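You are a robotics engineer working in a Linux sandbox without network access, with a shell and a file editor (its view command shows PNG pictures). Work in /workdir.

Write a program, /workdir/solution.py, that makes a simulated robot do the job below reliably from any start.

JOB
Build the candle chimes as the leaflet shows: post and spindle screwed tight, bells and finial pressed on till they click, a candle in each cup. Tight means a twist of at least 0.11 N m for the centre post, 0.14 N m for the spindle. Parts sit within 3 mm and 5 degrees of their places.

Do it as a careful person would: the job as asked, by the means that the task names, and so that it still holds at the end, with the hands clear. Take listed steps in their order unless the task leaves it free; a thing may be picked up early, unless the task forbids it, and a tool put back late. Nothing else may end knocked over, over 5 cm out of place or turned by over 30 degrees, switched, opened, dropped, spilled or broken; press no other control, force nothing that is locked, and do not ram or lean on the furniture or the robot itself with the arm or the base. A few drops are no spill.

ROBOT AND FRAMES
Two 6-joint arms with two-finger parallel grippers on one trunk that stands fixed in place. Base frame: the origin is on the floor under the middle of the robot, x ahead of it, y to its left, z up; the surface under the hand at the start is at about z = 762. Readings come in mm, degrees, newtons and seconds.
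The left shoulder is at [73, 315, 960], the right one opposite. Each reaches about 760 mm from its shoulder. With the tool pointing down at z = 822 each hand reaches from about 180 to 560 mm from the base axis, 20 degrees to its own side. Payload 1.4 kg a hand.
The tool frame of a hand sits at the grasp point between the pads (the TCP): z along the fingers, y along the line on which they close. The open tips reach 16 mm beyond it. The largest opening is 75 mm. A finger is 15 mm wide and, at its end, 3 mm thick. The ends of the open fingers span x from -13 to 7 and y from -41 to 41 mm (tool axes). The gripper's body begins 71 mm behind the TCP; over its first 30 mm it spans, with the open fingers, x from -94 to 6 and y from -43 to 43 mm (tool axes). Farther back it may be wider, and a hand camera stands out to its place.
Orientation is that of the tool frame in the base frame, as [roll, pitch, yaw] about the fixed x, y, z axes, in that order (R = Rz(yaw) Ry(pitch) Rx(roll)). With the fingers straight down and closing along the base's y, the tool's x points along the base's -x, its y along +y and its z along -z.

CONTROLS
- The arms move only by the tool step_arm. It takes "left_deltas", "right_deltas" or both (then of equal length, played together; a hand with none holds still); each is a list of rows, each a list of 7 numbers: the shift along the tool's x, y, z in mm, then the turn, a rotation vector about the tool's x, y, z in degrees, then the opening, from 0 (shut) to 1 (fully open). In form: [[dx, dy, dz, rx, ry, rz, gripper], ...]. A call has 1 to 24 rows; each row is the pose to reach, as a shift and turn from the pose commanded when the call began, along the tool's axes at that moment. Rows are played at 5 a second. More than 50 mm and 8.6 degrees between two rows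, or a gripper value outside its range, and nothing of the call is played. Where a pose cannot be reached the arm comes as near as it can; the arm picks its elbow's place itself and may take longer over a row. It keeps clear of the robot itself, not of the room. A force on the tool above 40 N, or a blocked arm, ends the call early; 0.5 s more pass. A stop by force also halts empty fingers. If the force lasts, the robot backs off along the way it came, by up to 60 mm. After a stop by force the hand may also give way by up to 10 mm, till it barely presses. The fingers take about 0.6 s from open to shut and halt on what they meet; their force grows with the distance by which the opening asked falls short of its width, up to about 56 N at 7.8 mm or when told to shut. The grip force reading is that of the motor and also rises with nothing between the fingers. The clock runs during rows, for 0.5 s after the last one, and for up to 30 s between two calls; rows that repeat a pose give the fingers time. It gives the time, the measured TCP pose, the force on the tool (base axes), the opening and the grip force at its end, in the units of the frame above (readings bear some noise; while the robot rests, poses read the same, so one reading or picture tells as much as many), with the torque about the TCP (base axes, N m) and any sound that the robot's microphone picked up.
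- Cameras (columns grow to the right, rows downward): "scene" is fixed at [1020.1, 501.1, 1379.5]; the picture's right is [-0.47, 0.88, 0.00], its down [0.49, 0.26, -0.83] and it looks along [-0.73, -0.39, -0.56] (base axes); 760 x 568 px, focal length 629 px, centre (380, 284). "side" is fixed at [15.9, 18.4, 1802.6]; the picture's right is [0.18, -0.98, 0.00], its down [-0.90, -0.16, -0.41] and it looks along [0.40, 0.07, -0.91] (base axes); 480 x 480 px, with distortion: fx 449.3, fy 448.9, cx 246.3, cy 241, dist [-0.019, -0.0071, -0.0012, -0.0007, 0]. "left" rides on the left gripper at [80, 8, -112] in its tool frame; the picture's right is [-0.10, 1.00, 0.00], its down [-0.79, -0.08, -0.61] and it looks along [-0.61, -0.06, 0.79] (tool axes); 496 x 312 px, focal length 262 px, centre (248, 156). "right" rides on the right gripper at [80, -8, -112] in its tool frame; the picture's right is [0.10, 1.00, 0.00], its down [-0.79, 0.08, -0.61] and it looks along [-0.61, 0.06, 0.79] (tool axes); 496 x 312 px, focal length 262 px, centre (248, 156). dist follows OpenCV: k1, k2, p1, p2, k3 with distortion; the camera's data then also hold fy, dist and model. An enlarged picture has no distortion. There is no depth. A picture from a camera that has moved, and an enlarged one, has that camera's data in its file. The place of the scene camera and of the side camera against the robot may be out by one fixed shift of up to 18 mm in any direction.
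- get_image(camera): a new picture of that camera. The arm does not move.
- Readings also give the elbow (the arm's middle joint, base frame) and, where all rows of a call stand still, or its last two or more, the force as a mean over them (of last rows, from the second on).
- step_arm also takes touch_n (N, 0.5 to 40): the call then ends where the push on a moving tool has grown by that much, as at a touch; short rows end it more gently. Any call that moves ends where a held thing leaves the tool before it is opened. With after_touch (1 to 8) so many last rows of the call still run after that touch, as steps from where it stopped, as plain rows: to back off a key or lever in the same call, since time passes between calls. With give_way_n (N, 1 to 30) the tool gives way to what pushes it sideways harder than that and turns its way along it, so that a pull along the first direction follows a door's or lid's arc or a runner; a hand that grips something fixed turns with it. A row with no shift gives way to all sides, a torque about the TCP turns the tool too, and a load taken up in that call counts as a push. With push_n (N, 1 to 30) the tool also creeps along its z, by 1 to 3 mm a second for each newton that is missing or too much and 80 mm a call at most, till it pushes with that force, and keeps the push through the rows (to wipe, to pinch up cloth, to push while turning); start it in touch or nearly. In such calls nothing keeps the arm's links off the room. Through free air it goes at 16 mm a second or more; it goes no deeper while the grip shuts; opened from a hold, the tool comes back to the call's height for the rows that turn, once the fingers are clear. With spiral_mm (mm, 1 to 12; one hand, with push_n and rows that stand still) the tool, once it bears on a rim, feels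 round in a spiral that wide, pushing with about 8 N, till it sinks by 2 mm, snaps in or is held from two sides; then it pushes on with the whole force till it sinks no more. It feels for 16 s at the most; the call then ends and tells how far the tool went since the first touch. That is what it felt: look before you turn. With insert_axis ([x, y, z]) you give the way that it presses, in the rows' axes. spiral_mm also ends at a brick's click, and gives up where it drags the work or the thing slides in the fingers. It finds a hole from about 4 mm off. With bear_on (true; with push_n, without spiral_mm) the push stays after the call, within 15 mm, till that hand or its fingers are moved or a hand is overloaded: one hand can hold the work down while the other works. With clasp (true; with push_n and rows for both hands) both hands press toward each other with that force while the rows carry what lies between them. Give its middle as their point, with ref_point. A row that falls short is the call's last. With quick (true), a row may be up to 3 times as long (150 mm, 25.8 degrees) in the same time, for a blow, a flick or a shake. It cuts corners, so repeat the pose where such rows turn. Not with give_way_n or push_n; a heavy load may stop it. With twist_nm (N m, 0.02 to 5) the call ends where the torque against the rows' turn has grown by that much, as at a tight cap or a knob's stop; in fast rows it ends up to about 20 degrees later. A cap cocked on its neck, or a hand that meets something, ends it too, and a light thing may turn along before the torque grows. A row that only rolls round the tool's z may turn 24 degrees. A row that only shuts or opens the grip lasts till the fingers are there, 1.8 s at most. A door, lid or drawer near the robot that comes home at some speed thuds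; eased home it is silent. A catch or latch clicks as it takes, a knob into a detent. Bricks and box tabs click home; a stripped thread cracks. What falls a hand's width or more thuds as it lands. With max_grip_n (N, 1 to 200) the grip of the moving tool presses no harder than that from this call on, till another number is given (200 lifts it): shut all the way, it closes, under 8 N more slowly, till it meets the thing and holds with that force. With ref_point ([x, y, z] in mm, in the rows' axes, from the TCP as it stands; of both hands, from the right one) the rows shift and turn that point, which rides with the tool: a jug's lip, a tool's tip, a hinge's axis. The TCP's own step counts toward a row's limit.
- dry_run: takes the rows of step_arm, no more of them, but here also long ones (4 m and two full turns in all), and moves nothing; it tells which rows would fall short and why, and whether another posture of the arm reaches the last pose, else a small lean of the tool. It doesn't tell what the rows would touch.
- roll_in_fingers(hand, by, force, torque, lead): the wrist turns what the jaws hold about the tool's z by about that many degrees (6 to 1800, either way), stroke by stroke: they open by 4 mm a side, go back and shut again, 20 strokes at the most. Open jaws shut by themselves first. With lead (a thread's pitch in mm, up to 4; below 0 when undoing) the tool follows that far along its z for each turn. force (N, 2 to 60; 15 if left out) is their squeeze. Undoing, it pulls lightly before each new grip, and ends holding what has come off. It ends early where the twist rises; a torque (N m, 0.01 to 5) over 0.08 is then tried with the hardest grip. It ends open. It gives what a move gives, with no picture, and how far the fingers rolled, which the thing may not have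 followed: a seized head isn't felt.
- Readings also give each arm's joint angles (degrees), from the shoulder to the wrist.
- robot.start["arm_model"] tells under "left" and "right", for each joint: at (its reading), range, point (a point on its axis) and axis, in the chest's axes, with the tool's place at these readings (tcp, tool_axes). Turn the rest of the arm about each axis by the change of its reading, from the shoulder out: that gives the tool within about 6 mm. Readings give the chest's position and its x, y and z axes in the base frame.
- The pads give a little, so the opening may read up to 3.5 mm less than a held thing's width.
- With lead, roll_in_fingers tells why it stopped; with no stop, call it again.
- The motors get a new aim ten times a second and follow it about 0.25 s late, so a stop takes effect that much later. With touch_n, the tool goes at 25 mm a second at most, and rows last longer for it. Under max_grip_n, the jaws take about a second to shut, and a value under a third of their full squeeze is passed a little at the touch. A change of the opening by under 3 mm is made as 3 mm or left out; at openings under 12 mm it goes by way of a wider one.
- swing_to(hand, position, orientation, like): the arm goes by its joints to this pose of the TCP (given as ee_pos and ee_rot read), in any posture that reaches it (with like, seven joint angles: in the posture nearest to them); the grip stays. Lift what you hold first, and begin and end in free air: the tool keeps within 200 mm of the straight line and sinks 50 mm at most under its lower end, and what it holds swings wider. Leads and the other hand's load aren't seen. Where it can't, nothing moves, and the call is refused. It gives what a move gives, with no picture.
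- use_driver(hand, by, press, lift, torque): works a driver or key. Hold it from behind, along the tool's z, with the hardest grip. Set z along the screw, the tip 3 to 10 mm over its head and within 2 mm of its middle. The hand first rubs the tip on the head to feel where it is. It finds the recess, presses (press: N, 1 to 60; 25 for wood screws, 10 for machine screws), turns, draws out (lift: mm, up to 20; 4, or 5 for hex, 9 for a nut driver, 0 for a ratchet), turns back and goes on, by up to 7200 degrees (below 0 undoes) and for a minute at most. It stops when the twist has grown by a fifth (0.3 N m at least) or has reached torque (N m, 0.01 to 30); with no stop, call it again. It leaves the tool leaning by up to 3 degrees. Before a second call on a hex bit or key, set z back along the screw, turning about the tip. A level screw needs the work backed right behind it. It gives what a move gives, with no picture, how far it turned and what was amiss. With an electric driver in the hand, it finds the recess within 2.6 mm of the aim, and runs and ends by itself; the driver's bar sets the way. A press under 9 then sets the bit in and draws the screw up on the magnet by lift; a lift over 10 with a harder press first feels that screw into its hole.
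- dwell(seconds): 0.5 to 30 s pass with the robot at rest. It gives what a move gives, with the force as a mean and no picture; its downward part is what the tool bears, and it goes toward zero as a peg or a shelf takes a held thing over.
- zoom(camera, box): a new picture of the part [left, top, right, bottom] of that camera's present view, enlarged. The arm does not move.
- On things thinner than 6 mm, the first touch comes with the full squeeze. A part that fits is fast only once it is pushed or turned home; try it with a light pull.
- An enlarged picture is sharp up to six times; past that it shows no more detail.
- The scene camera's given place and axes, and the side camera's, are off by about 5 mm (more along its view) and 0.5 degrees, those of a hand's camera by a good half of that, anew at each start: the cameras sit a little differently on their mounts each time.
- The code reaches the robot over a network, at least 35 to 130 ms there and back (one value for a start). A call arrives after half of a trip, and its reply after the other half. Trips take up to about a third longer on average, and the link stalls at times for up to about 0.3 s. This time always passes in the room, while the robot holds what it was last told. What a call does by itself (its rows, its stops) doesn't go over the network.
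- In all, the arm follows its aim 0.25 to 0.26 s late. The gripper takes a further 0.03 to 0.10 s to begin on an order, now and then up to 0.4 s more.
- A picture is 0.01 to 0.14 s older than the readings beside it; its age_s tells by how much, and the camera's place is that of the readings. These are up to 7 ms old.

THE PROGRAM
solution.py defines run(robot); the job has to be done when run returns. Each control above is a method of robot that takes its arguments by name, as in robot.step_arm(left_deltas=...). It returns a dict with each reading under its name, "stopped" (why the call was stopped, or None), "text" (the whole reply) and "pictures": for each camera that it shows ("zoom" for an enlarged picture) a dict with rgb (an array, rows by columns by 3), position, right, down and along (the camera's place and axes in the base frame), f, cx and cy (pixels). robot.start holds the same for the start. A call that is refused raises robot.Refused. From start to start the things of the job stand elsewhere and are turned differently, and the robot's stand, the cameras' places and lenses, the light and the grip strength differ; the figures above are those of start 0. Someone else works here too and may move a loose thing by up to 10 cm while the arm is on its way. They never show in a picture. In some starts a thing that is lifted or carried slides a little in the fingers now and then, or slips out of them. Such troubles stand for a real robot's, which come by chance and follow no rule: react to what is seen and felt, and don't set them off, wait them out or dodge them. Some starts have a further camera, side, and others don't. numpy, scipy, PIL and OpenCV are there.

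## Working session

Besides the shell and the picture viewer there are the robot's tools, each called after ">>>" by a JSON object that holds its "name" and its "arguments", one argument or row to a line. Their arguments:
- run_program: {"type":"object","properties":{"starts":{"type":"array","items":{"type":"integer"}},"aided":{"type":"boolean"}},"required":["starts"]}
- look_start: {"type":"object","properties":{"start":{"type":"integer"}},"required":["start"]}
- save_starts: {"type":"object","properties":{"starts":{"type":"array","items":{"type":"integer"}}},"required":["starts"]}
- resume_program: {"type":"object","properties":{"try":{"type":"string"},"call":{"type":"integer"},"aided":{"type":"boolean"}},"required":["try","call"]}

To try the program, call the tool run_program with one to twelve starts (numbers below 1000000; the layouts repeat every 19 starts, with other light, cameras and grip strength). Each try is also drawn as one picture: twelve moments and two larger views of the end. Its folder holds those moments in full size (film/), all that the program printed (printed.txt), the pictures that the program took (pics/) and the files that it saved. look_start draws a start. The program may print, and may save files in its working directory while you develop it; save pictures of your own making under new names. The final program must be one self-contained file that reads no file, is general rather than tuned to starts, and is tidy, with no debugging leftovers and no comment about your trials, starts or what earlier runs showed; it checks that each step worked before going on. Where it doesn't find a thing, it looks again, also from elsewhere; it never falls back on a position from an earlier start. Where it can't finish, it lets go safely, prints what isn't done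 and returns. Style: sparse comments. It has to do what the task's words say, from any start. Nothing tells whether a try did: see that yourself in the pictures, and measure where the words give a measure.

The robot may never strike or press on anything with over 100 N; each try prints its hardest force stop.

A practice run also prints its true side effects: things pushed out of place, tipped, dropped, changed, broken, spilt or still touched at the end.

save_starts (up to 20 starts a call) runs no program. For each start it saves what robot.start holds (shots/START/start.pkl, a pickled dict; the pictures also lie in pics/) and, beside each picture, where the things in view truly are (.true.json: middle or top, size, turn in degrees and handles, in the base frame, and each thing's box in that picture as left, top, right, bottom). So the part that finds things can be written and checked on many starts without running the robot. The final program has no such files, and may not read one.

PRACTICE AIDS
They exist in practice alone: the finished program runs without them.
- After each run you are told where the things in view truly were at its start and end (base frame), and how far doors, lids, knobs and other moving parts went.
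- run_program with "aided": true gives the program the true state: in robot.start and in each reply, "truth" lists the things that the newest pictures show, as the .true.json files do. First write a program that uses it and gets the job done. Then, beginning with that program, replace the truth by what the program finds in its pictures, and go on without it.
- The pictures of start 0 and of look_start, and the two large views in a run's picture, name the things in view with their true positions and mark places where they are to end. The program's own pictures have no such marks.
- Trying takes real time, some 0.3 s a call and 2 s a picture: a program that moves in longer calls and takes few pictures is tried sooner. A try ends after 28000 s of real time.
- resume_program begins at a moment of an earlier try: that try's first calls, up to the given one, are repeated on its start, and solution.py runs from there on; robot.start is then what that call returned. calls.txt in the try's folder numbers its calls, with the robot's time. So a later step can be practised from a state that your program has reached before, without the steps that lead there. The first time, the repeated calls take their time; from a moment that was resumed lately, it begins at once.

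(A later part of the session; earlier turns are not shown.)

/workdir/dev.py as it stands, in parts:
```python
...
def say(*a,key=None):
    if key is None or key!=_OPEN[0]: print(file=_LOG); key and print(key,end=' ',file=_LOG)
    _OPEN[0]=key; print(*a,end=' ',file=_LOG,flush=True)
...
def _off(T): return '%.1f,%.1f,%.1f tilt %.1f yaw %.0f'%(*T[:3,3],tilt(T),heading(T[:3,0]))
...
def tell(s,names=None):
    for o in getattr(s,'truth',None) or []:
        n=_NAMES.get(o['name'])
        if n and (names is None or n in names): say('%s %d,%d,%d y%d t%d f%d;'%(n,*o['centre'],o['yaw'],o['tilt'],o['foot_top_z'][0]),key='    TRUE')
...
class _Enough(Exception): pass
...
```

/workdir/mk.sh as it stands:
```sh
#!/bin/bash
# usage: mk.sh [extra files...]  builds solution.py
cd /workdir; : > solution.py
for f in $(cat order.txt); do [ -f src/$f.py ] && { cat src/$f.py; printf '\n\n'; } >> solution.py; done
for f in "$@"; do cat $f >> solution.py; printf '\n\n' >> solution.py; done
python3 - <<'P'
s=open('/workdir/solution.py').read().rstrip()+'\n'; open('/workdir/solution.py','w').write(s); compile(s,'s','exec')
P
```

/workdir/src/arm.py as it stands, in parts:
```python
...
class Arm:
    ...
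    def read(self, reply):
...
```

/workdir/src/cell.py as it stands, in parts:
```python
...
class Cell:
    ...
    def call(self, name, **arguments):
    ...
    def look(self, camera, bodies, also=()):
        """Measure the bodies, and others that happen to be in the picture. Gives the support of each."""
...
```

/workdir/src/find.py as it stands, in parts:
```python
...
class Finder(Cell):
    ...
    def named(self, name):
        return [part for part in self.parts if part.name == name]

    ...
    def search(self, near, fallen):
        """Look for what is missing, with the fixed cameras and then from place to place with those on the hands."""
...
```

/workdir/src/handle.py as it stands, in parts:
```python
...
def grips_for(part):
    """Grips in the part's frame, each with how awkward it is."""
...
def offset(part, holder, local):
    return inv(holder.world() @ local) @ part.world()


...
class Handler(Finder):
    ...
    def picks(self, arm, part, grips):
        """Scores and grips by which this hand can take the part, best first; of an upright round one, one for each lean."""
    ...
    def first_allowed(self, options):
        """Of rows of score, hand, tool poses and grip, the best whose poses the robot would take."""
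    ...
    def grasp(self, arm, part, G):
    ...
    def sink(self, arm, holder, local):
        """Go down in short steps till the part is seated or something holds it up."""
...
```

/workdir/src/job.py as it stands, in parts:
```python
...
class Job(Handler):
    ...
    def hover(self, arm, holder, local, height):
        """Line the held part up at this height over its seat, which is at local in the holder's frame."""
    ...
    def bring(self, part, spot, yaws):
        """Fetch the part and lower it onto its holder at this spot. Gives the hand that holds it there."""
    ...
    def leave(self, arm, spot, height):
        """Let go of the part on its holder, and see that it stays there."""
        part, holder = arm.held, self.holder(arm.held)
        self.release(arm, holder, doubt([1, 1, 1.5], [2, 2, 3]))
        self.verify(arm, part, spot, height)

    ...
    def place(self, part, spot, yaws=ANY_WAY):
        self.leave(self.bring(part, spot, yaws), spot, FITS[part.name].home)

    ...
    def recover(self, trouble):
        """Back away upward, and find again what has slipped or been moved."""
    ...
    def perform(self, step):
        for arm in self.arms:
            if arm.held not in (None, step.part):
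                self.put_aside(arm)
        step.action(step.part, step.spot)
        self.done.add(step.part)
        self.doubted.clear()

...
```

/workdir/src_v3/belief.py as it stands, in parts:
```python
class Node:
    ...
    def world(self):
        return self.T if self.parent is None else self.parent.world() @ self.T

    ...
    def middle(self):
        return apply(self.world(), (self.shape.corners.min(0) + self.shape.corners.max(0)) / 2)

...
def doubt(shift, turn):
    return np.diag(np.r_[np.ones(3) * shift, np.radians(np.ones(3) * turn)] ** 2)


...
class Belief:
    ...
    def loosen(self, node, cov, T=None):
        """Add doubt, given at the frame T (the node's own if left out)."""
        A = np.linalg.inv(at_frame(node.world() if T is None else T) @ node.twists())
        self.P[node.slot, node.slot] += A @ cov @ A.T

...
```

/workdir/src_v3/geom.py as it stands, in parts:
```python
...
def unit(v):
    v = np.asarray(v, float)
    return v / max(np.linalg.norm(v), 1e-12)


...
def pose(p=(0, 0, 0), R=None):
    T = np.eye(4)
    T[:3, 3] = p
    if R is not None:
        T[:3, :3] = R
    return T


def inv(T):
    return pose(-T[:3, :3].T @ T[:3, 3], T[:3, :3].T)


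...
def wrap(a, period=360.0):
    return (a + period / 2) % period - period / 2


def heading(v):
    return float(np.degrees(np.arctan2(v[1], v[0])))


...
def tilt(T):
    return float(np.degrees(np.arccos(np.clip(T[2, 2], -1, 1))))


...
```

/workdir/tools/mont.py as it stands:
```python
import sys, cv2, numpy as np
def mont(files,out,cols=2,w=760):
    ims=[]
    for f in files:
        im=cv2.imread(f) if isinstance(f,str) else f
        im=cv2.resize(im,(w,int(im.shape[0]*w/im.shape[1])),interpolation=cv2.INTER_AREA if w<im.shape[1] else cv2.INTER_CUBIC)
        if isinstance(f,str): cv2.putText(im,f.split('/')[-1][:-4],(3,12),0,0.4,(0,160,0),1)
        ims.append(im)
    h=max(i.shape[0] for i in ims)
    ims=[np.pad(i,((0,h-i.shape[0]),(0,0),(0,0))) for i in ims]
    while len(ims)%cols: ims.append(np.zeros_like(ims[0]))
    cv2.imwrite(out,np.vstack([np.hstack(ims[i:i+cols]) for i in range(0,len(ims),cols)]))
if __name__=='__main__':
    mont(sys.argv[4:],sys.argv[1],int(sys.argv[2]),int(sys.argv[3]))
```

```bash
cd /workdir; cat > tools/cand.py <<'E'
import re,glob,numpy as np,sys
rows=[]
for f in sorted(glob.glob('runs/0[12]*/log.txt')):
    L=open(f).read().split('\n')
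    last=None
    for i,l in enumerate(L):
        if l.startswith(' sunk'): last=l
        if l.startswith(' VERIFIED candle'):
            t=float(re.search(r'tilt ([\d.]+)',l).group(1))
            if t>1.3: print(f[5:20],l.strip(),'|',last.strip(),'|',L[i+1].strip()[:170] if 'TRUE' in L[i+1] else '')
            rows.append(t)
print(len(rows),np.histogram(rows,[0,.5,1,1.5,2,2.5,3,4,9]))
E
python3 tools/cand.py
```

```text
016_start0/log. VERIFIED candle -1.1,-0.4,-0.4 tilt 4.8 yaw 155 | sunk -1.2,0.6,-0.6 tilt 0.1 yaw 0 | 
017_start11/log VERIFIED candle -0.6,-0.2,0.1 tilt 1.4 yaw 20 | sunk -0.2,-0.5,-0.2 tilt 0.1 yaw 0 | TRUE candle 379,358,818 y-90 t0 f768; candle 346,106,822 y-74 t2 f772; candle 261,33,822 y-173 t0 f772; candle 339,27,822 y-133 t0 f772;
017_start12/log VERIFIED candle -0.9,-0.4,-0.5 tilt 3.0 yaw -59 | sunk 0.3,-0.9,-0.8 tilt 0.3 yaw 0 | TRUE candle 383,26,822 y-162 t4 f772; candle 461,7,822 y-83 t0 f772; candle 368,-54,822 y140 t0 f772; candle 445,-69,822 y-143 t0 f772;
017_start4/log. VERIFIED candle 1.0,-0.2,-0.2 tilt 1.5 yaw -21 | sunk 0.1,-0.1,-0.1 tilt 0.0 yaw -0 | TRUE candle 453,273,818 y-90 t0 f768; candle 452,228,818 y-90 t0 f768; candle 257,4,822 y-120 t1 f772; candle 335,-9,822 y-120 t0 f772;
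017_start8/log. VERIFIED candle -0.5,-1.0,-0.1 tilt 4.0 yaw 1 | sunk 0.5,-1.9,-0.5 tilt 0.5 yaw 0 | TRUE candle 405,143,822 y-127 t4 f771; candle 359,78,822 y-146 t0 f772; candle 468,94,822 y-86 t0 f772; candle 422,31,822 y-143 t0 f772;
017_start8/log. VERIFIED candle -1.2,-0.6,-0.2 tilt 2.2 yaw 0 | sunk 0.5,-0.8,-0.7 tilt 0.4 yaw -1 | TRUE candle 405,142,822 y-124 t1 f772; candle 359,78,822 y-146 t0 f772; candle 468,94,822 y-86 t0 f772; candle 422,31,822 y-143 t0 f772;
017_start9/log. VERIFIED candle 0.1,0.8,-0.1 tilt 2.1 yaw 80 | sunk 0.7,-0.6,-0.7 tilt 0.0 yaw -1 | TRUE candle 508,389,818 y-67 t0 f768; candle 526,347,818 y-67 t0 f768; candle 346,-64,822 y-109 t2 f772; candle 425,-75,822 y-145 t0 f772;
023_start11/log VERIFIED candle 0.1,0.4,-0.0 tilt 1.5 yaw 19 | sunk 0.1,-0.1,-0.6 tilt 0.1 yaw 0 | TRUE candle 379,358,818 y-90 t0 f768; candle 345,107,822 y-72 t2 f772; candle 263,32,822 y-172 t0 f772; candle 340,27,822 y-133 t0 f772;
023_start17/log VERIFIED candle 0.1,-0.5,0.0 tilt 3.1 yaw 21 | sunk 0.6,-1.2,-0.4 tilt 0.3 yaw 0 | TRUE candle 629,404,818 y-114 t0 f768; candle 450,103,822 y-149 t3 f772; candle 546,42,822 y153 t0 f772; candle 469,25,822 y-156 t0 f772;
023_start17/log VERIFIED candle 2.4,0.9,0.4 tilt 3.8 yaw 21 | sunk 0.7,-0.3,-0.2 tilt 0.2 yaw -0 | TRUE candle 629,404,818 y-114 t0 f768; candle 450,103,822 y-149 t3 f772; candle 546,42,822 y153 t0 f772; candle 469,25,822 y-156 t0 f772;
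023_start17/log VERIFIED candle -0.1,-0.7,0.0 tilt 3.2 yaw 22 | sunk 0.7,-0.5,-0.5 tilt 0.4 yaw 1 | TRUE candle 629,404,818 y-114 t0 f768; candle 450,103,822 y-150 t3 f772; candle 546,42,822 y153 t0 f772; candle 469,25,822 y-156 t0 f772;
023_start2/log. VERIFIED candle 0.2,0.6,-0.1 tilt 2.0 yaw -1 | sunk 0.3,0.2,-1.1 tilt 0.1 yaw -0 | TRUE candle 291,319,818 y-88 t0 f768; candle 292,274,818 y-88 t0 f768; candle 274,-17,822 y-174 t2 f772; candle 353,-10,822 y-95 t0 f772;
023_start7/log. VERIFIED candle 1.0,0.3,-0.2 tilt 2.6 yaw 60 | sunk -0.5,-0.1,-0.8 tilt 0.1 yaw -0 | TRUE candle 575,271,818 y-93 t0 f768; candle 573,226,818 y-93 t0 f768; candle 419,-88,822 y-32 t2 f772; candle 340,-80,822 y-116 t0 f772;
80 (array([48, 17,  3,  2,  3,  1,  4,  2]), array([0. , 0.5, 1. , 1.5, 2. , 2.5, 3. , 4. , 9. ]))
```

```bash
cd /workdir; ls runs/023_start2/film runs/023_start2/pics | head -30; ls runs/023_start2/v088[5-8]* runs/023_start17/v103[3-6]*; python3 tools/mont.py /tmp/m.png 4 450 runs/023_start2/v0887_scene.jpg runs/023_start2/v0888_side.jpg runs/023_start17/v1035_scene.jpg runs/023_start17/v1036_side.jpg
```

```text
runs/023_start2/film:
00_0s.png
01_43s.png
02_94s.png
03_155s.png
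04_253s.png
05_376s.png
06_536s.png
07_614s.png
08_742s.png
09_919s.png
10_1064s.png
11_1211s.png

runs/023_start2/pics:
000_left.json
000_left.png
000_right.json
000_right.png
000_scene.json
000_scene.png
000_side.json
000_side.png
003_right.json
003_right.png
006_right.json
006_right.png
007_zoom.json
007_zoom.png
009_right.json
runs/023_start17/v1033_scene.jpg
runs/023_start17/v1034_side.jpg
runs/023_start17/v1035_scene.jpg
runs/023_start17/v1036_side.jpg
runs/023_start2/v0885_scene.jpg
runs/023_start2/v0886_side.jpg
runs/023_start2/v0887_scene.jpg
runs/023_start2/v0888_side.jpg
```

View /tmp/m.png

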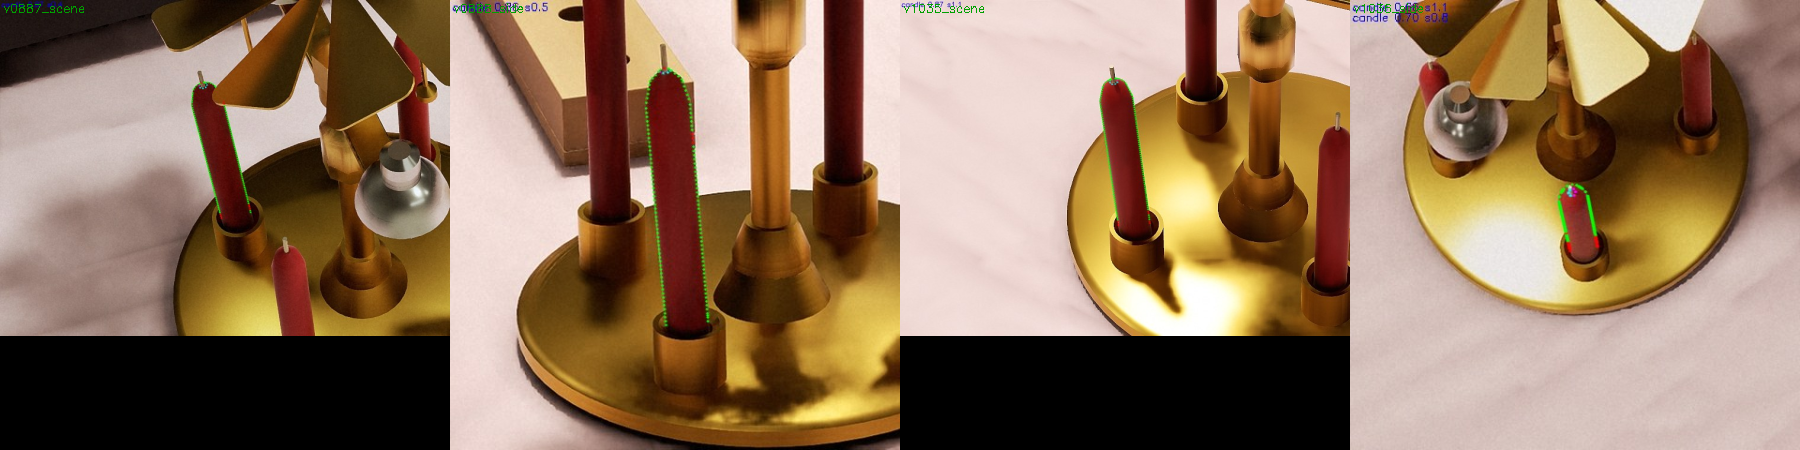

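```bash
cd /workdir; grep CHECKPOINT runs/023_start17/log.txt runs/023_start2/log.txt | cut -c1-80; cat > exp/cfg.py <<'E'
RESUME='/workdir/runs/023_start17/ck_4.pkl'
def HOOK(job):
    st=_STEPS[3]; c=st.part
    y0=heading(c.T[:3,0])
    for d in (8,16,24,32,16,8,0,-8,-16,-24,0):
        try:
            job.place(c,st.spot,[y0+d])
            T=inv(job.base.world())@c.world()
            say('EXP',d,'yaw %.0f'%heading(T[:3,0]),'tilt %.1f'%tilt(T),'dir %.0f'%wrap(heading(T[:3,2])-heading(st.spot)))
        except Trouble as e:
            job.recover(e)
    raise _Enough()
E
./mk.sh dev.py exp/cfg.py
```

```text
runs/023_start17/log.txt:CHECKPOINT 0 call 43 t64 cpu22 
runs/023_start17/log.txt:CHECKPOINT 1 call 207 t325 cpu35 
runs/023_start17/log.txt:CHECKPOINT 2 call 246 t367 cpu38 
runs/023_start17/log.txt:CHECKPOINT 3 call 284 t410 cpu41 
runs/023_start17/log.txt:CHECKPOINT 4 call 411 t550 cpu57 
runs/023_start17/log.txt:CHECKPOINT 5 call 474 t610 cpu62 
runs/023_start17/log.txt:CHECKPOINT 6 call 516 t653 cpu67 
runs/023_start17/log.txt:CHECKPOINT 7 call 775 t1076 cpu84 
runs/023_start17/log.txt:CHECKPOINT 8 call 820 t1123 cpu89 
runs/023_start17/log.txt:CHECKPOINT 9 call 873 t1180 cpu95 
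runs/023_start17/log.txt:CHECKPOINT 10 call 920 t1232 cpu100 
runs/023_start2/log.txt:CHECKPOINT 0 call 51 t74 cpu27 
runs/023_start2/log.txt:CHECKPOINT 1 call 212 t325 cpu41 
runs/023_start2/log.txt:CHECKPOINT 2 call 257 t369 cpu46 
runs/023_start2/log.txt:CHECKPOINT 3 call 310 t422 cpu52 
runs/023_start2/log.txt:CHECKPOINT 4 call 350 t464 cpu58 
runs/023_start2/log.txt:CHECKPOINT 5 call 396 t514 cpu63 
runs/023_start2/log.txt:CHECKPOINT 6 call 453 t572 cpu71 
runs/023_start2/log.txt:CHECKPOINT 7 call 683 t953 cpu87 
runs/023_start2/log.txt:CHECKPOINT 8 call 726 t1002 cpu92 
runs/023_start2/log.txt:CHECKPOINT 9 call 771 t1054 cpu98 
runs/023_start2/log.txt:CHECKPOINT 10 call 819 t1106 cpu105 
```

>>> {"name": "resume_program", "arguments": {
  "try": "023_start17",
  "call": 411,
  "aided": true
}}

```text
start 17: the program ran to its end; ended at 1017 s after 448 calls; force stops 0; side effects: none; picture: runs/024_start17/film.png
truly, at the start (base frame, mm): chime base middle [499.0, 72.0, 779.0], turned -167.0 degrees; chime candle middle [633.0, 403.0, 818.0], turned -113.0 degrees; chime candle middle [616.0, 362.0, 818.0], turned -113.0 degrees; chime candle middle [598.0, 320.0, 818.0], turned -113.0 degrees; chime candle middle [581.0, 279.0, 818.0], turned -113.0 degrees; bell arm middle [318.0, -89.0, 775.0], turned -92.0 degrees; vane wheel middle [459.0, -231.0, 806.0], turned -15.0 degrees; centre post middle [534.0, -68.0, 830.0], turned -108.0 degrees; spindle middle [433.0, -88.0, 773.0], turned 125.0 degrees; bell middle [333.0, 282.0, 777.0], turned -17.0 degrees; bell middle [339.0, 162.0, 777.0], turned -90.0 degrees; flame finial middle [390.0, 419.0, 771.0], turned -171.0 degrees; candle rack middle [607.0, 341.0, 775.0], turned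 -113.0 degrees
truly, at the end (base frame, mm): chime base middle [499.0, 72.0, 779.0], turned -167.0 degrees; chime candle middle [629.0, 404.0, 818.0], turned -114.0 degrees; chime candle middle [451.0, 102.0, 822.0], turned -149.0 degrees; chime candle middle [546.0, 42.0, 822.0], turned 153.0 degrees; chime candle middle [469.0, 25.0, 822.0], turned -156.0 degrees; bell arm middle [318.0, -89.0, 775.0], turned -92.0 degrees; vane wheel middle [459.0, -231.0, 806.0], turned -15.0 degrees; centre post middle [499.0, 72.0, 853.0], turned -119.0 degrees; spindle middle [433.0, -88.0, 773.0], turned 125.0 degrees; bell middle [333.0, 282.0, 777.0], turned -17.0 degrees; bell middle [339.0, 162.0, 777.0], turned -90.0 degrees; flame finial middle [390.0, 419.0, 771.0], turned -171.0 degrees; tea light box middle [130.0, -620.0, 757.0], turned 178.0 degrees; candle rack middle [602.0, 342.0, 775.0], turned -114.0 degrees
```

```bash
cd /workdir; grep -E "^EXP|sunk|TRUE|TROUBLE" runs/024_start17/log.txt | sed -e 's/candle 629[^;]*; //' -e 's/candle 546.*//' | paste - - - | cut -c1-200
```

```text
 sunk 0.2,-1.5,-0.2 tilt 0.5 yaw -0 	    TRUE candle 450,102,822 y-142 t2 f772; 	EXP 8 yaw 29 tilt 2.2 dir -13 
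 sunk 0.7,-0.8,-0.3 tilt 0.3 yaw 1 	    TRUE candle 451,102,822 y-128 t1 f772; 	EXP 16 yaw 39 tilt 1.3 dir -13 
 sunk 0.8,-1.2,-0.5 tilt 0.4 yaw 1 	    TRUE candle 450,103,822 y-122 t3 f772; 	EXP 24 yaw 50 tilt 2.9 dir -19 
 sunk 0.2,-0.2,-0.5 tilt 0.2 yaw 0 	    TRUE candle 450,103,822 y-119 t4 f771; 	EXP 32 yaw 58 tilt 3.5 dir -15 
 sunk 1.0,-0.4,-0.4 tilt 0.2 yaw -0 	    TRUE candle 452,102,822 y-136 t0 f772; 	EXP 16 yaw 38 tilt 0.1 dir 9 
 sunk 0.4,-0.5,-1.0 tilt 0.2 yaw -1 	    TRUE candle 452,102,822 y-145 t0 f772; 	EXP 8 yaw 30 tilt 0.2 dir 171 
 sunk 1.1,0.2,-0.3 tilt 0.2 yaw -0 	    TRUE candle 451,101,822 y-147 t0 f772; 	EXP 0 yaw 25 tilt 2.0 dir 67 
 sunk 0.6,-0.7,-0.3 tilt 0.2 yaw 1 	    TRUE candle 451,102,822 y-161 t1 f772; 	EXP -8 yaw 16 tilt 0.7 dir 0 
 sunk 0.3,0.5,-0.1 tilt 0.3 yaw -1 	    TRUE candle 452,102,822 y-170 t0 f772; 	EXP -16 yaw 5 tilt 0.1 dir 34 
 sunk 0.6,-1.0,-0.6 tilt 0.3 yaw 3 	    TRUE candle 451,101,822 y-170 t0 f772; 	EXP -24 yaw 2 tilt 0.4 dir -21 
 sunk 0.7,-0.0,-0.8 tilt 0.1 yaw 0 	    TRUE candle 451,102,822 y-149 t2 f772; 	EXP 0 yaw 23 tilt 2.2 dir -16 
```

```bash
cd /workdir; cat > exp/cfg.py <<'E'
RESUME='/workdir/runs/023_start17/ck_4.pkl'
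def HOOK(job):
    st=_STEPS[3]; c=st.part
    y0=heading(c.T[:3,0]); r=unit(st.spot); t=np.array([-r[1],r[0]])
    for a,b in [(1.2,0),(-1,0),(0.5,1.2),(0.5,-1.2)]*5:
        try:
            arm=job.bring(c,st.spot+a*r+b*t,[y0])
            T=inv(job.base.world())@c.world(); d=T[:2,3]-st.spot
            job.leave(arm,st.spot,10.0)
            T=inv(job.base.world())@c.world()
            say('EXP',a,b,'at %.1f %.1f'%(d@r,d@t),'tilt %.1f'%tilt(T),'dir %.0f'%wrap(heading(T[:3,2])-heading(st.spot)))
        except Trouble as e:
            job.recover(e)
    raise _Enough()
E
./mk.sh dev.py exp/cfg.py
```

```text
(no output)
```

>>> {"name": "resume_program", "arguments": {
  "try": "023_start17",
  "call": 411,
  "aided": true
}}

```text
start 17: the program ran to its end; ended at 1435 s after 816 calls; force stops 0; side effects: none; picture: runs/025_start17/film.png
truly, at the start (base frame, mm): chime base middle [499.0, 72.0, 779.0], turned -167.0 degrees; chime candle middle [633.0, 403.0, 818.0], turned -113.0 degrees; chime candle middle [616.0, 362.0, 818.0], turned -113.0 degrees; chime candle middle [598.0, 320.0, 818.0], turned -113.0 degrees; chime candle middle [581.0, 279.0, 818.0], turned -113.0 degrees; bell arm middle [318.0, -89.0, 775.0], turned -92.0 degrees; vane wheel middle [459.0, -231.0, 806.0], turned -15.0 degrees; centre post middle [534.0, -68.0, 830.0], turned -108.0 degrees; spindle middle [433.0, -88.0, 773.0], turned 125.0 degrees; bell middle [333.0, 282.0, 777.0], turned -17.0 degrees; bell middle [339.0, 162.0, 777.0], turned -90.0 degrees; flame finial middle [390.0, 419.0, 771.0], turned -171.0 degrees; candle rack middle [607.0, 341.0, 775.0], turned -113.0 degrees
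truly, at the end (base frame, mm): chime base middle [499.0, 72.0, 779.0], turned -167.0 degrees; chime candle middle [629.0, 404.0, 818.0], turned -114.0 degrees; chime candle middle [451.0, 102.0, 822.0], turned -158.0 degrees; chime candle middle [546.0, 42.0, 822.0], turned 153.0 degrees; chime candle middle [469.0, 25.0, 822.0], turned -156.0 degrees; bell arm middle [318.0, -89.0, 775.0], turned -92.0 degrees; vane wheel middle [459.0, -231.0, 806.0], turned -15.0 degrees; centre post middle [499.0, 72.0, 853.0], turned -119.0 degrees; spindle middle [433.0, -88.0, 773.0], turned 125.0 degrees; bell middle [333.0, 282.0, 777.0], turned -17.0 degrees; bell middle [339.0, 162.0, 777.0], turned -90.0 degrees; flame finial middle [390.0, 419.0, 771.0], turned -171.0 degrees; travel candle middle [120.0, -520.0, 758.0], turned -168.0 degrees; tea light box middle [130.0, -620.0, 757.0], turned 178.0 degrees; candle rack middle [602.0, 342.0, 775.0], turned -114.0 degrees
```

```bash
cd /workdir; grep -E "^EXP|TRUE|TROUBLE" runs/025_start17/log.txt | sed -e 's/candle 629[^;]*; //' -e 's/candle 546.*//' | paste - - | cut -c1-200 | sort -k7,8
```

```text
    TRUE candle 450,103,822 y-157 t4 f771; 	EXP -1 0 at -1.5 -0.0 tilt 4.2 dir -15 
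    TRUE candle 450,103,822 y-159 t3 f772; 	EXP -1 0 at -1.1 0.4 tilt 2.8 dir -16 
    TRUE candle 451,103,822 y-152 t3 f772; 	EXP -1 0 at -0.9 -0.3 tilt 2.6 dir -15 
    TRUE candle 451,101,822 y-157 t1 f772; 	EXP 0.5 1.2 at 0.0 0.4 tilt 0.9 dir -21 
    TRUE candle 451,101,822 y-160 t0 f772; 	EXP 0.5 1.2 at -0.5 0.8 tilt 0.3 dir -22 
    TRUE candle 451,102,822 y-158 t1 f772; 	EXP 0.5 -1.2 at 0.8 0.6 tilt 0.8 dir -32 
    TRUE candle 451,102,822 y-160 t1 f772; 	EXP 0.5 -1.2 at -0.5 -0.4 tilt 1.1 dir -17 
    TRUE candle 451,102,822 y-163 t1 f772; 	EXP 0.5 -1.2 at -0.6 -1.0 tilt 1.4 dir -8 
    TRUE candle 452,102,822 y-156 t0 f772; 	EXP 0.5 -1.2 at -0.1 -0.2 tilt 0.2 dir -25 
    TRUE candle 452,102,822 y-158 t0 f772; 	EXP 0.5 -1.2 at 0.2 -0.5 tilt 0.2 dir 17 
    TRUE candle 451,102,822 y-150 t1 f772; 	EXP 1.2 0 at 0.3 0.1 tilt 0.9 dir -15 
    TRUE candle 451,102,822 y-157 t1 f772; 	EXP 1.2 0 at 0.2 -0.0 tilt 0.6 dir -31 
    TRUE candle 451,102,822 y-159 t1 f772; 	EXP 1.2 0 at -0.2 -0.3 tilt 1.0 dir -14 
    TRUE candle 450,103,822 y-160 t3 f772; candle 469,25,822 y-156 t0 f772; 	EXP 0.5 1.2 at -0.0 0.0 tilt 3.2 dir 25 
    TRUE candle 450,104,822 y-156 t5 f771; candle 469,25,822 y-156 t0 f772; 	EXP 0.5 1.2 at -0.7 0.0 tilt 4.5 dir -13 
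    TRUE candle 450,104,822 y-158 t5 f771; candle 469,25,822 y-156 t0 f772; 	EXP -1 0 at -0.8 -0.3 tilt 4.8 dir -13 
    TRUE candle 450,104,822 y-160 t4 f771; candle 469,25,822 y-156 t0 f772; 	EXP -1 0 at -1.0 -0.3 tilt 4.4 dir -13 
    TRUE candle 451,102,822 y-159 t2 f772; candle 469,25,822 y-156 t0 f772; 	EXP 0.5 1.2 at -0.1 0.2 tilt 2.0 dir -12 
    TRUE candle 452,102,822 y-159 t1 f772; candle 469,25,822 y-156 t0 f772; 	EXP 1.2 0 at 0.2 -0.0 tilt 1.8 dir 58 
    TRUE candle 452,102,822 y-160 t0 f772; candle 469,25,822 y-156 t0 f772; 	EXP 1.2 0 at 0.0 -0.2 tilt 0.5 dir -9 
```

```bash
cd /workdir; cat > exp/cfg.py <<'E'
RESUME='/workdir/runs/023_start2/ck_10.pkl'
def HOOK(job):
    st=_STEPS[10]; f=st.part; w=job.named('wheel')[0]; sp=job.named('spindle')[0]
    def meas(tag):
        job.belief.loosen(w,doubt([1,1,.3],[2.5,2.5,3]),pose(w.middle()))
        for cam in job.fixed: job.look(cam,[w,f,job.base])
        say('EXP',tag,'wheel',_off(offset(w,sp,pose([0,0,8]))),'dir %.0f'%heading(w.world()[:3,2]),'finial',_off(offset(f,sp,pose([0,0,86.2]))))
        tell(job,['wheel','finial'])
    job.perform(st); meas('first')
    job.call('dwell',seconds=20); meas('dwell')
    for dx,dy in [(0,0),(0,0),(0,0),(1.5,0),(0,0),(0,1.5),(0,0),(-1.5,0),(0,0)]:
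        try:
            best=job.first_allowed([(s,a,[f.world()@G],G) for a in job.arms for s,G in job.picks(a,f,grips_for(f))])
            arm=best[1]; job.grasp(arm,f,best[3])
            local=pose([dx,dy,86.2])
            job.belief.loosen(w,doubt([1,1,1],[2.5,2.5,3]),pose(w.middle()))
            job.hover(arm,sp,local,2.0)
            job.sink(arm,sp,local)
            job.belief.loosen(w,doubt([1,1,1],[2.5,2.5,3]),pose(w.middle()))
            job.leave(arm,(0,0),78.2); meas('%s %s'%(dx,dy))
        except Trouble as e:
            job.recover(e)
    raise _Enough()
E
./mk.sh dev.py exp/cfg.py
```

```text
(no output)
```

>>> {"name": "resume_program", "arguments": {
  "try": "023_start2",
  "call": 819,
  "aided": true
}}

```text
start 2: the program ran to its end; ended at 1462 s after 369 calls; force stops 0; side effects: none; picture: runs/026_start2/film.png
truly, at the start (base frame, mm): chime base middle [311.0, 26.0, 779.0], turned -85.0 degrees; chime candle middle [291.0, 319.0, 818.0], turned -87.0 degrees; chime candle middle [293.0, 274.0, 818.0], turned -87.0 degrees; chime candle middle [295.0, 229.0, 818.0], turned -87.0 degrees; chime candle middle [297.0, 184.0, 818.0], turned -87.0 degrees; bell arm middle [202.0, -203.0, 775.0], turned -83.0 degrees; vane wheel middle [384.0, -224.0, 806.0], turned 112.0 degrees; centre post middle [336.0, -90.0, 830.0], turned -105.0 degrees; spindle middle [463.0, -3.0, 773.0], turned -142.0 degrees; bell middle [361.0, 393.0, 777.0], turned -21.0 degrees; bell middle [486.0, 495.0, 777.0], turned -176.0 degrees; flame finial middle [272.0, 396.0, 771.0], turned 22.0 degrees; candle rack middle [294.0, 251.0, 775.0], turned -87.0 degrees; leaflet middle [620.0, 14.0, 895.0], turned -85.0 degrees
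truly, at the end (base frame, mm): chime base middle [312.0, 26.0, 779.0], turned -86.0 degrees; chime candle middle [270.0, 63.0, 822.0], turned 104.0 degrees; chime candle middle [347.0, 68.0, 822.0], turned -75.0 degrees; chime candle middle [273.0, -17.0, 822.0], turned -173.0 degrees; chime candle middle [353.0, -10.0, 822.0], turned -96.0 degrees; bell arm middle [311.0, 26.0, 912.0], turned -175.0 degrees; vane wheel middle [311.0, 26.0, 963.0], turned 157.0 degrees; centre post middle [312.0, 26.0, 853.0], turned -109.0 degrees; spindle middle [312.0, 26.0, 951.0], turned -87.0 degrees; bell middle [254.0, 21.0, 921.0], turned -96.0 degrees; bell middle [369.0, 31.0, 921.0], turned 129.0 degrees; flame finial middle [312.0, 26.0, 1018.0], turned 131.0 degrees; candle rack middle [292.0, 251.0, 775.0], turned -88.0 degrees; flapjack middle [473.0, 794.0, 779.0], turned -171.0 degrees
```

```bash
cd /workdir; grep -E "^EXP|TRUE wheel|TROUBLE|sunk|hover|CRASH|STOPP" runs/026_start2/log.txt | cut -c1-200
```

```text
 hover 0.0,0.6,12.2 tilt 0.3 yaw -0 
 sunk 2.1,-0.3,0.3 tilt 0.8 yaw -0 
EXP first wheel 2.7,2.0,-0.1 tilt 2.9 yaw -80 dir -30 finial -1.5,-0.6,-0.4 tilt 5.4 yaw -157 
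    TRUE wheel 310,27,963 y158 t4 f914; finial 313,25,1017 y131 t4 f996; 
EXP dwell wheel 2.7,1.8,-0.0 tilt 2.8 yaw -80 dir -29 finial -1.1,-0.4,-0.5 tilt 4.9 yaw -158 
    TRUE wheel 310,27,963 y158 t4 f914; finial 313,25,1017 y131 t4 f996; 
 hover 0.1,0.1,0.8 tilt 0.4 yaw -162 
 sunk -0.6,-0.8,-0.9 tilt 0.3 yaw -162 
EXP 0 0 wheel 0.0,-0.2,0.0 tilt 0.1 yaw -80 dir -21 finial 0.1,-0.3,-0.4 tilt 0.5 yaw -162 
    TRUE wheel 311,27,963 y158 t0 f919; finial 311,27,1018 y131 t0 f997; 
 hover 0.0,0.6,2.2 tilt 0.3 yaw -161 
 sunk -0.1,-0.4,-0.2 tilt 0.3 yaw -161 
EXP 0 0 wheel -0.3,-0.2,-0.2 tilt 0.3 yaw -80 dir 122 finial 0.2,-0.3,-0.3 tilt 0.5 yaw -162 
    TRUE wheel 312,27,963 y158 t0 f919; finial 312,27,1018 y131 t0 f997; 
 hover -0.0,0.2,3.0 tilt 0.2 yaw -162 
 sunk -0.7,-0.5,-0.2 tilt 0.4 yaw -162 
EXP 0 0 wheel -0.4,0.1,-0.1 tilt 0.3 yaw -80 dir 132 finial -0.0,-0.1,-0.3 tilt 0.5 yaw -162 
    TRUE wheel 311,26,963 y157 t0 f919; finial 311,26,1018 y131 t0 f997; 
 hover 0.1,-0.3,1.2 tilt 0.4 yaw -161 
 sunk -0.3,-0.2,-2.5 tilt 0.2 yaw -161 
EXP 1.5 0 wheel 0.2,0.0,-0.1 tilt 0.3 yaw -80 dir 131 finial 0.6,-0.1,-0.3 tilt 0.6 yaw -160 
    TRUE wheel 311,27,963 y157 t0 f919; finial 311,27,1018 y131 t0 f997; 
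 hover 3.0,0.8,1.3 tilt 0.8 yaw -168 
 sunk 2.7,0.6,-1.2 tilt 0.3 yaw -168 
EXP 0 0 wheel -0.1,0.2,-0.0 tilt 0.4 yaw -82 dir 80 finial 0.5,-0.0,-0.0 tilt 0.3 yaw -167 
    TRUE wheel 312,27,963 y156 t0 f919; finial 312,27,1018 y130 t0 f997; 
 hover -0.0,-0.7,1.4 tilt 0.2 yaw -167 
 sunk -0.5,-0.8,-0.5 tilt 0.4 yaw -167 
EXP 0 1.5 wheel 0.1,-0.2,-0.2 tilt 0.7 yaw -81 dir -124 finial -0.1,0.3,-0.3 tilt 1.3 yaw -168 
    TRUE wheel 311,26,963 y157 t1 f918; finial 311,25,1018 y131 t1 f997; 
 hover -0.1,0.2,2.3 tilt 0.2 yaw -168 
 sunk -0.6,-0.5,-0.3 tilt 0.4 yaw -168 
EXP 0 0 wheel -0.2,0.1,-0.1 tilt 0.4 yaw -81 dir 12 finial -0.1,-0.9,-0.3 tilt 0.3 yaw -169 
    TRUE wheel 312,26,963 y157 t0 f918; finial 312,26,1018 y131 t0 f997; 
 hover 0.7,-0.0,1.8 tilt 0.1 yaw -169 
 sunk 0.3,0.2,-0.3 tilt 0.1 yaw -169 
EXP -1.5 0 wheel 1.0,0.4,-0.2 tilt 1.1 yaw -81 dir -43 finial -0.4,-0.5,-0.5 tilt 1.3 yaw -169 
    TRUE wheel 312,27,963 y157 t1 f917; finial 313,26,1018 y131 t1 f997; 
 hover -0.0,-0.3,1.0 tilt 0.3 yaw -169 
 sunk -0.6,-0.2,-0.8 tilt 0.6 yaw -168 
EXP 0 0 wheel -0.0,0.2,-0.2 tilt 0.2 yaw -81 dir -93 finial -0.2,-0.0,-0.4 tilt 0.9 yaw -170 
    TRUE wheel 311,26,963 y157 t0 f918; finial 312,26,1018 y131 t0 f997; 
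```

```bash
cd /workdir; grep -nE "^(STEP|TROUBLE|STOPPED|END|DONE)|VERIFIED" runs/023_start7/log.txt | cut -c1-200; awk '/STEP 5/{f=1} f' runs/023_start7/log.txt | cut -c1-260 | head -60
```

```text
80:STEP 0 post screwed tight 
131: VERIFIED post 0.0,-0.0,-0.1 tilt 0.0 yaw -93 
283: VERIFIED post -0.0,-0.0,-0.2 tilt 0.0 yaw -107 
287:STEP 1 candle 1 in its cup 
340: VERIFIED candle -0.3,-0.5,-0.3 tilt 0.0 yaw -20 
344:STEP 2 candle 2 in its cup 
401:TROUBLE Trouble("the candle doesn't sit right") t440 #322 verify:1850 <leave:1842 <place:1854 <place_candle:1868 <perform:2078 <build:2107 
410:STEP 2 candle 2 in its cup 
468: VERIFIED candle 1.0,0.3,-0.2 tilt 2.6 yaw 60 
472:STEP 3 candle 3 in its cup 
552: VERIFIED candle 0.1,0.2,-0.3 tilt 0.2 yaw -40 
556:STEP 4 candle 4 in its cup 
610: VERIFIED candle -0.2,-0.8,-0.1 tilt 0.4 yaw -61 
614:STEP 5 bell arm on the post 
639:TROUBLE Slipped('the arm has slipped') t626 #505 command:880 <play:904 <travel:1005 <bring:1834 <place:1854 <place_arm:1875 <perform:2078 <build:2107 
803:STOPPED Missing("it can't find the arm") Traceback (most recent call last):
825:END t777 cpu100 
STEP 5 bell arm on the post 
-- take arm 
  #488 t608 L18 520.6mm 117.6d g28 > 247.0 469.2 983.0 F2,0,2 M-0.01 op28.6 sq0   
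 OPTION of 12: 79 right [('lean 30 toward 40', array([539.1, -60.6, 784.2])), ('lean 30 toward 55', array([376.4, -50.8, 921.5]))] 
-- grasp right arm 
-- approach right arm 
  #491 t609 R1 0.0mm 0.0d g42 > 248.1 -470.4 985.5 F-1,0,0 M0.02 op41.6 sq0   
  #492 t613 R17 534.1mm 82.5d g42 > 540.4 -61.8 828.2 F-8,-2,0 M-0.09 op41.6 sq0   
-- check right arm 
   @493 right: fing 94/0.0 fing 87/0.0 arm 79/2.4 
   @494 scene: arm 84/0.0 
   @495 scene: base 82/0.0 rack 19/0.3 
   @496 scene: rack 6/0.1 rack 87/6.3 
   @495 scene: spin 74/0.0 fini 83/0.0 bell 60/0.0 bell 68/0.0 
  #497 t616 R5 30.6mm 0.2d g42 touch_=18 > 538.1 -60.3 799.4 F-1,0,0 M0.04 op41.6 sq0   
   @498 right: fing 92/0.0 fing 93/0.0 arm 83/0.5 
  #499 t618 R3 13.1mm 0.1d g42 touch_=18 > 538.9 -60.5 786.6 F-0,-0,0 M0.02 op41.6 sq0   
   @500 right: fing 91/0.0 fing 94/0.0 arm 85/0.2 
  #501 t619 R2 2.0mm 0.1d g42 > 538.7 -60.3 783.3 F0,-1,0 M0.04 op41.6 sq0   
  #502 t621 R3 0.0mm 0.0d g0 max_gr=25 > 538.9 -59.6 782.1 F-2,-1,0 M0.04 op16.2 sq21   
  #503 t623 R6 48.2mm 0.2d g0 > 532.8 -62.1 818.1 F-1,0,-2 M0.01 op16.2 sq21   
   @504 right: fing 79/0.0 fing 60/0.0 arm 84/0.3 
 in hand -0.5,0.5,1.9 tilt 0.4 yaw -6 
 route right 3 cpu0.2 
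  #505 t626 R10 207.8mm 20.5d g0 > 389.3 -47.6 956.6 F0,0,1 M-0.01 op0.0 sq42 row 8 (right): the held thing left the tool; the commanded pose is now the measured one {'heard': 'thud'} 
TROUBLE Slipped('the arm has slipped') t626 #505 command:880 <play:904 <travel:1005 <bring:1834 <place:1854 <place_arm:1875 <perform:2078 <build:2107 
  #506 t627 L3 1.7mm 0.5d g28 > 246.5 469.0 981.8 F1,1,0 M0.00 op28.6 sq0   
  #507 t628 L2 0.0mm 0.0d g36 > 246.5 468.9 981.8 F0,0,-0 M-0.01 op35.6 sq0   
  #508 t630 R3 0.1mm 0.0d g0 > 389.0 -47.2 956.7 F-0,1,0 M-0.03 op0.0 sq42   
  #509 t631 R2 0.0mm 0.0d g36 > 389.2 -47.5 956.6 F-1,1,0 M-0.01 op36.0 sq0   
  #510 t632 R4 29.5mm 0.1d g36 > 390.1 -48.5 983.1 F-3,-2,-4 M-0.07 op36.0 sq0   
  #511 t634 R4 27.0mm 0.3d g36 > 388.5 -47.1 1012.3 F-2,-1,-2 M-0.03 op36.0 sq0   
-- trace arm 
-- stays arm 
  #512 t635 R5 135.2mm 20.6d g36 > 280.3 -110.8 1055.5 F-2,-2,-3 M0.10 op36.0 sq0   
   @513 right: arm 8/5.4 arm 10/17.2 
   @514 scene: arm 14/1.2 arm 16/9.1 
 chart scene @515 
   @515 scene: base 80/0.0 whee 86/0.0 post 69/0.0 
 guess arm 0.41 at [ 467.3 -349.6  762. ] cpu0.9 
 chart side @516 
   @516 side: base 80/0.1 whee 78/0.4 
 guess arm 0.38 at [198.7 571.1 762. ] cpu1.0 
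  #517 t641 R5 101.7mm 17.9d g36 > 313.4 -149.1 972.8 F-0,1,2 M0.00 op36.0 sq0   
 chart right @518 
   @518 right: base 72/2.8 whee 84/2.5 post 70/0.2 
 guess arm 0.47 at [461.4 -29.8 762. ] cpu0.4 
  #519 t645 R12 331.5mm 68.7d g36 > 249.4 -469.0 983.7 F1,0,-0 M0.01 op36.0 sq0   
  #520 t648 L12 352.0mm 71.2d g36 > 319.1 132.5 967.5 F-2,1,-0 M-0.01 op35.6 sq0   
 chart left @521 
   @521 left: base 85/2.5 whee 65/0.4 post 76/0.5 
 guess arm 0.40 at [ 201.5 -108.8  762. ] cpu0.5 
  #522 t653 L12 353.1mm 71.2d g36 > 248.0 469.4 982.1 F1,0,1 M-0.04 op35.6 sq0   
  #523 t656 R14 342.5mm 85.5d g36 > 210.8 -133.0 991.7 F-1,-1,-1 M-0.03 op36.0 sq0   
 chart right @524 
   @524 right: base 81/2.9 whee 85/0.6 
 guess arm 0.43 at [460. -85. 762.] cpu0.6 
  #525 t660 R8 253.6mm 28.6d g36 > 460.4 -135.3 975.0 F-1,-0,0 M0.00 op36.0 sq0   
 chart right @526 
   @526 right: base 63/3.7 post 84/0.2 
```

```bash
cd /workdir; grep -lE "left the tool" runs/*/log.txt | while read f; do echo $f; grep -E "left the tool" $f | cut -c1-200; done; echo; grep -E "^TROUBLE" runs/01[5-9]*/log.txt runs/02[0-3]*/log.txt | grep -v "no way to take" | cut -c6-170; ls -d runs/01[5-9]* runs/02[0-3]* | wc -l
```

```text
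runs/017_start12/log.txt
  #627 t998 R6 48.6mm 0.3d g0 > 467.9 -329.7 823.6 F-0,-1,-0 M-0.01 op0.0 sq0 row 6 (right): the held thing left the tool; the commanded pose is now the measured one  
  #652 t1029 R6 51.9mm 0.3d g0 > 490.9 -327.5 824.5 F4,1,-1 M-0.03 op0.0 sq31 row 6 (right): the held thing left the tool; the commanded pose is now the measured one  
runs/017_start7/log.txt
  #59 t91 R6 47.7mm 0.5d g0 > 492.8 -191.8 887.0 F-0,-1,1 M-0.02 op14.8 sq22 row 6 (right): the held thing left the tool; the commanded pose is now the measured one  
runs/023_start18/log.txt
  #623 t795 R24 226.8mm 97.9d g0 > 247.1 -64.8 917.0 F0,-1,-1 M0.01 op0.0 sq28 row 3 (right): the held thing left the tool; the commanded pose is now the measured one  
runs/023_start7/log.txt
  #505 t626 R10 207.8mm 20.5d g0 > 389.3 -47.6 956.6 F0,0,1 M-0.01 op0.0 sq42 row 8 (right): the held thing left the tool; the commanded pose is now the measured one {'heard': 'thud'} 

016_start1/log.txt:TROUBLE Trouble('out of reach') t113 #89 travel:979 <approach:1538 <screw:1792 <screw_on:1850 <persist:1897 
016_start1/log.txt:TROUBLE Trouble('out of reach') t122 #99 travel:979 <approach:1538 <screw:1792 <screw_on:1850 <persist:1897 
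016_start1/log.txt:TROUBLE Trouble('out of reach') t133 #110 travel:979 <approach:1538 <screw:1792 <screw_on:1850 <persist:1897 
016_start1/log.txt:TROUBLE Trouble('out of reach') t143 #121 travel:979 <approach:1538 <screw:1792 <screw_on:1850 <persist:1897 
016_start1/log.txt:TROUBLE Trouble('out of reach') t152 #132 travel:979 <approach:1538 <screw:1792 <screw_on:1850 <persist:1897 
016_start5/log.txt:TROUBLE Trouble('out of reach') t122 #93 travel:979 <approach:1538 <screw:1792 <screw_on:1850 <persist:1897 
016_start5/log.txt:TROUBLE Trouble('out of reach') t132 #102 travel:979 <approach:1538 <screw:1792 <screw_on:1850 <persist:1897 
016_start5/log.txt:TROUBLE Trouble('out of reach') t142 #112 travel:979 <approach:1538 <screw:1792 <screw_on:1850 <persist:1897 
016_start5/log.txt:TROUBLE Trouble('out of reach') t152 #122 travel:979 <approach:1538 <screw:1792 <screw_on:1850 <persist:1897 
016_start5/log.txt:TROUBLE Trouble('out of reach') t162 #132 travel:979 <approach:1538 <screw:1792 <screw_on:1850 <persist:1897 
016_start9/log.txt:TROUBLE Trouble('out of reach') t120 #100 travel:979 <approach:1538 <screw:1792 <screw_on:1850 <persist:1897 
016_start9/log.txt:TROUBLE Trouble('out of reach') t130 #109 travel:979 <approach:1538 <screw:1792 <screw_on:1850 <persist:1897 
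016_start9/log.txt:TROUBLE Trouble('out of reach') t140 #119 travel:979 <approach:1538 <screw:1792 <screw_on:1850 <persist:1897 
016_start9/log.txt:TROUBLE Trouble('out of reach') t150 #128 travel:979 <approach:1538 <screw:1792 <screw_on:1850 <persist:1897 
016_start9/log.txt:TROUBLE Trouble('out of reach') t159 #138 travel:979 <approach:1538 <screw:1792 <screw_on:1850 <persist:1897 
017_start11/log.txt:TROUBLE Trouble('the hand met something over the arm') t666 #415 approach:1562 <grasp:1573 <lift:1585 <take:1601 <bring:1708 <place:1733 <place_a
017_start12/log.txt:TROUBLE Trouble("the candle doesn't sit right") t694 #404 verify:1729 <leave:1721 <place:1733 <place_candle:1738 <persist:1925 
017_start12/log.txt:TROUBLE Trouble("the candle doesn't sit right") t804 #481 verify:1729 <leave:1721 <place:1733 <place_candle:1738 <persist:1925 
017_start12/log.txt:TROUBLE Trouble("the candle doesn't sit right") t861 #524 verify:1729 <leave:1721 <place:1733 <place_candle:1738 <persist:1925 
017_start12/log.txt:TROUBLE Trouble('the spindle has slipped out') t998 #627 command:867 <play:891 <rise:1000 <lift:1586 <take:1606 <bring:1708 <start_thread:1763 <s
017_start12/log.txt:TROUBLE Trouble('the spindle has slipped out') t1029 #652 command:867 <play:891 <rise:1000 <lift:1586 <take:1606 <bring:1708 <start_thread:1763 <
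017_start12/log.txt:TROUBLE Lost("the bell isn't where it was") t1480 #900 check:1542 <approach:1559 <grasp:1573 <lift:1585 <take:1606 <bring:1708 <press_on:1872 <pe
017_start3/log.txt:TROUBLE Trouble('the hand met something over the arm') t705 #395 approach:1562 <grasp:1573 <lift:1585 <take:1606 <bring:1708 <place:1733 <place_ar
017_start4/log.txt:TROUBLE Trouble('the arm lies otherwise') t624 #365 check:1538 <approach:1559 <grasp:1573 <lift:1585 <take:1606 <bring:1708 <place:1733 <place_arm
017_start5/log.txt:TROUBLE Trouble('the spindle lies otherwise') t734 #469 check:1538 <approach:1559 <grasp:1573 <lift:1585 <take:1606 <bring:1708 <start_thread:1763
017_start6/log.txt:TROUBLE Trouble('the spindle lies otherwise') t687 #422 check:1538 <approach:1559 <grasp:1573 <lift:1585 <take:1606 <bring:1708 <start_thread:1763
017_start7/log.txt:TROUBLE Trouble('the post would not go on') t757 #540 enter:1699 <bring:1714 <start_thread:1763 <screw_on:1877 <persist:1925 
017_start7/log.txt:TROUBLE Trouble('the post would not go on') t895 #714 enter:1699 <bring:1714 <start_thread:1763 <screw_on:1877 <persist:1925 
017_start7/log.txt:TROUBLE Trouble('the post would not go on') t1071 #940 enter:1699 <bring:1714 <start_thread:1763 <screw_on:1877 <persist:1925 
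017_start7/log.txt:TROUBLE Lost("the post isn't where it was") t1236 #1140 verify:1726 <leave:1721 <start_thread:1771 <screw_on:1877 <persist:1925 
017_start8/log.txt:TROUBLE Lost("the wheel isn't where it was") t1375 #814 check:1542 <approach:1559 <grasp:1573 <lift:1585 <take:1606 <bring:1708 <place:1733 <persi
017_start9/log.txt:TROUBLE Trouble("the candle doesn't sit right") t465 #247 verify:1729 <leave:1721 <place:1733 <place_candle:1738 <persist:1925 
023_start11/log.txt:TROUBLE Slipped('the spindle has slipped') t324 #215 command:880 <play:904 <rise:1013 <lift:1672 <move:1720 <draw_out:1861 <place_candle:1866 <pe
023_start11/log.txt:TROUBLE Trouble('the spindle lies otherwise') t345 #235 check:1610 <put_aside:1739 <recover:2033 <build:2102 
023_start11/log.txt:TROUBLE Trouble('the arm was stopped on its way') t531 #415 travel:1006 <approach:1632 <grasp:1654 <lift:1671 <move:1720 <take:1707 <bring:1828 <
023_start11/log.txt:TROUBLE Trouble('the arm was stopped on its way') t1075 #815 travel:1006 <approach:1632 <grasp:1654 <lift:1671 <take:1711 <bring:1828 <press_on:2
023_start11/log.txt:TROUBLE Trouble('the arm was stopped on its way') t1080 #823 travel:1006 <approach:1632 <grasp:1654 <lift:1671 <take:1711 <bring:1828 <press_on:2
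023_start17/log.txt:TROUBLE Trouble('a candle leans') t1356 #1036 inspect:2094 <build:2106 
023_start18/log.txt:TROUBLE Slipped('the spindle has slipped') t795 #623 command:880 <play:904 <travel:1005 <bring:1834 <start_thread:1893 <screw_on:2007 <perform:20
023_start2/log.txt:TROUBLE Lost("the wheel isn't where it was") t527 #407 review:1626 <check:1615 <approach:1633 <grasp:1654 <lift:1671 <take:1711 <bring:1828 <place
023_start2/log.txt:TROUBLE Trouble('a candle leans') t1180 #888 inspect:2094 <build:2106 
023_start5/log.txt:TROUBLE Trouble('the spindle lies otherwise') t578 #458 check:1610 <approach:1633 <grasp:1654 <lift:1671 <take:1711 <bring:1828 <start_thread:1893
023_start7/log.txt:TROUBLE Trouble("the candle doesn't sit right") t440 #322 verify:1850 <leave:1842 <place:1854 <place_candle:1868 <perform:2078 <build:2107 
023_start7/log.txt:TROUBLE Slipped('the arm has slipped') t626 #505 command:880 <play:904 <travel:1005 <bring:1834 <place:1854 <place_arm:1875 <perform:2078 <build:2
43
```

```bash
cd /workdir; python3 tools/mont.py /tmp/m.png 3 600 runs/023_start7/c0515_scene.jpg runs/023_start7/c0516_side.jpg runs/023_start7/c0518_right.jpg runs/023_start7/c0521_left.jpg runs/023_start7/c0526_right.jpg runs/023_start7/film/11*
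```

```text
(no output)
```

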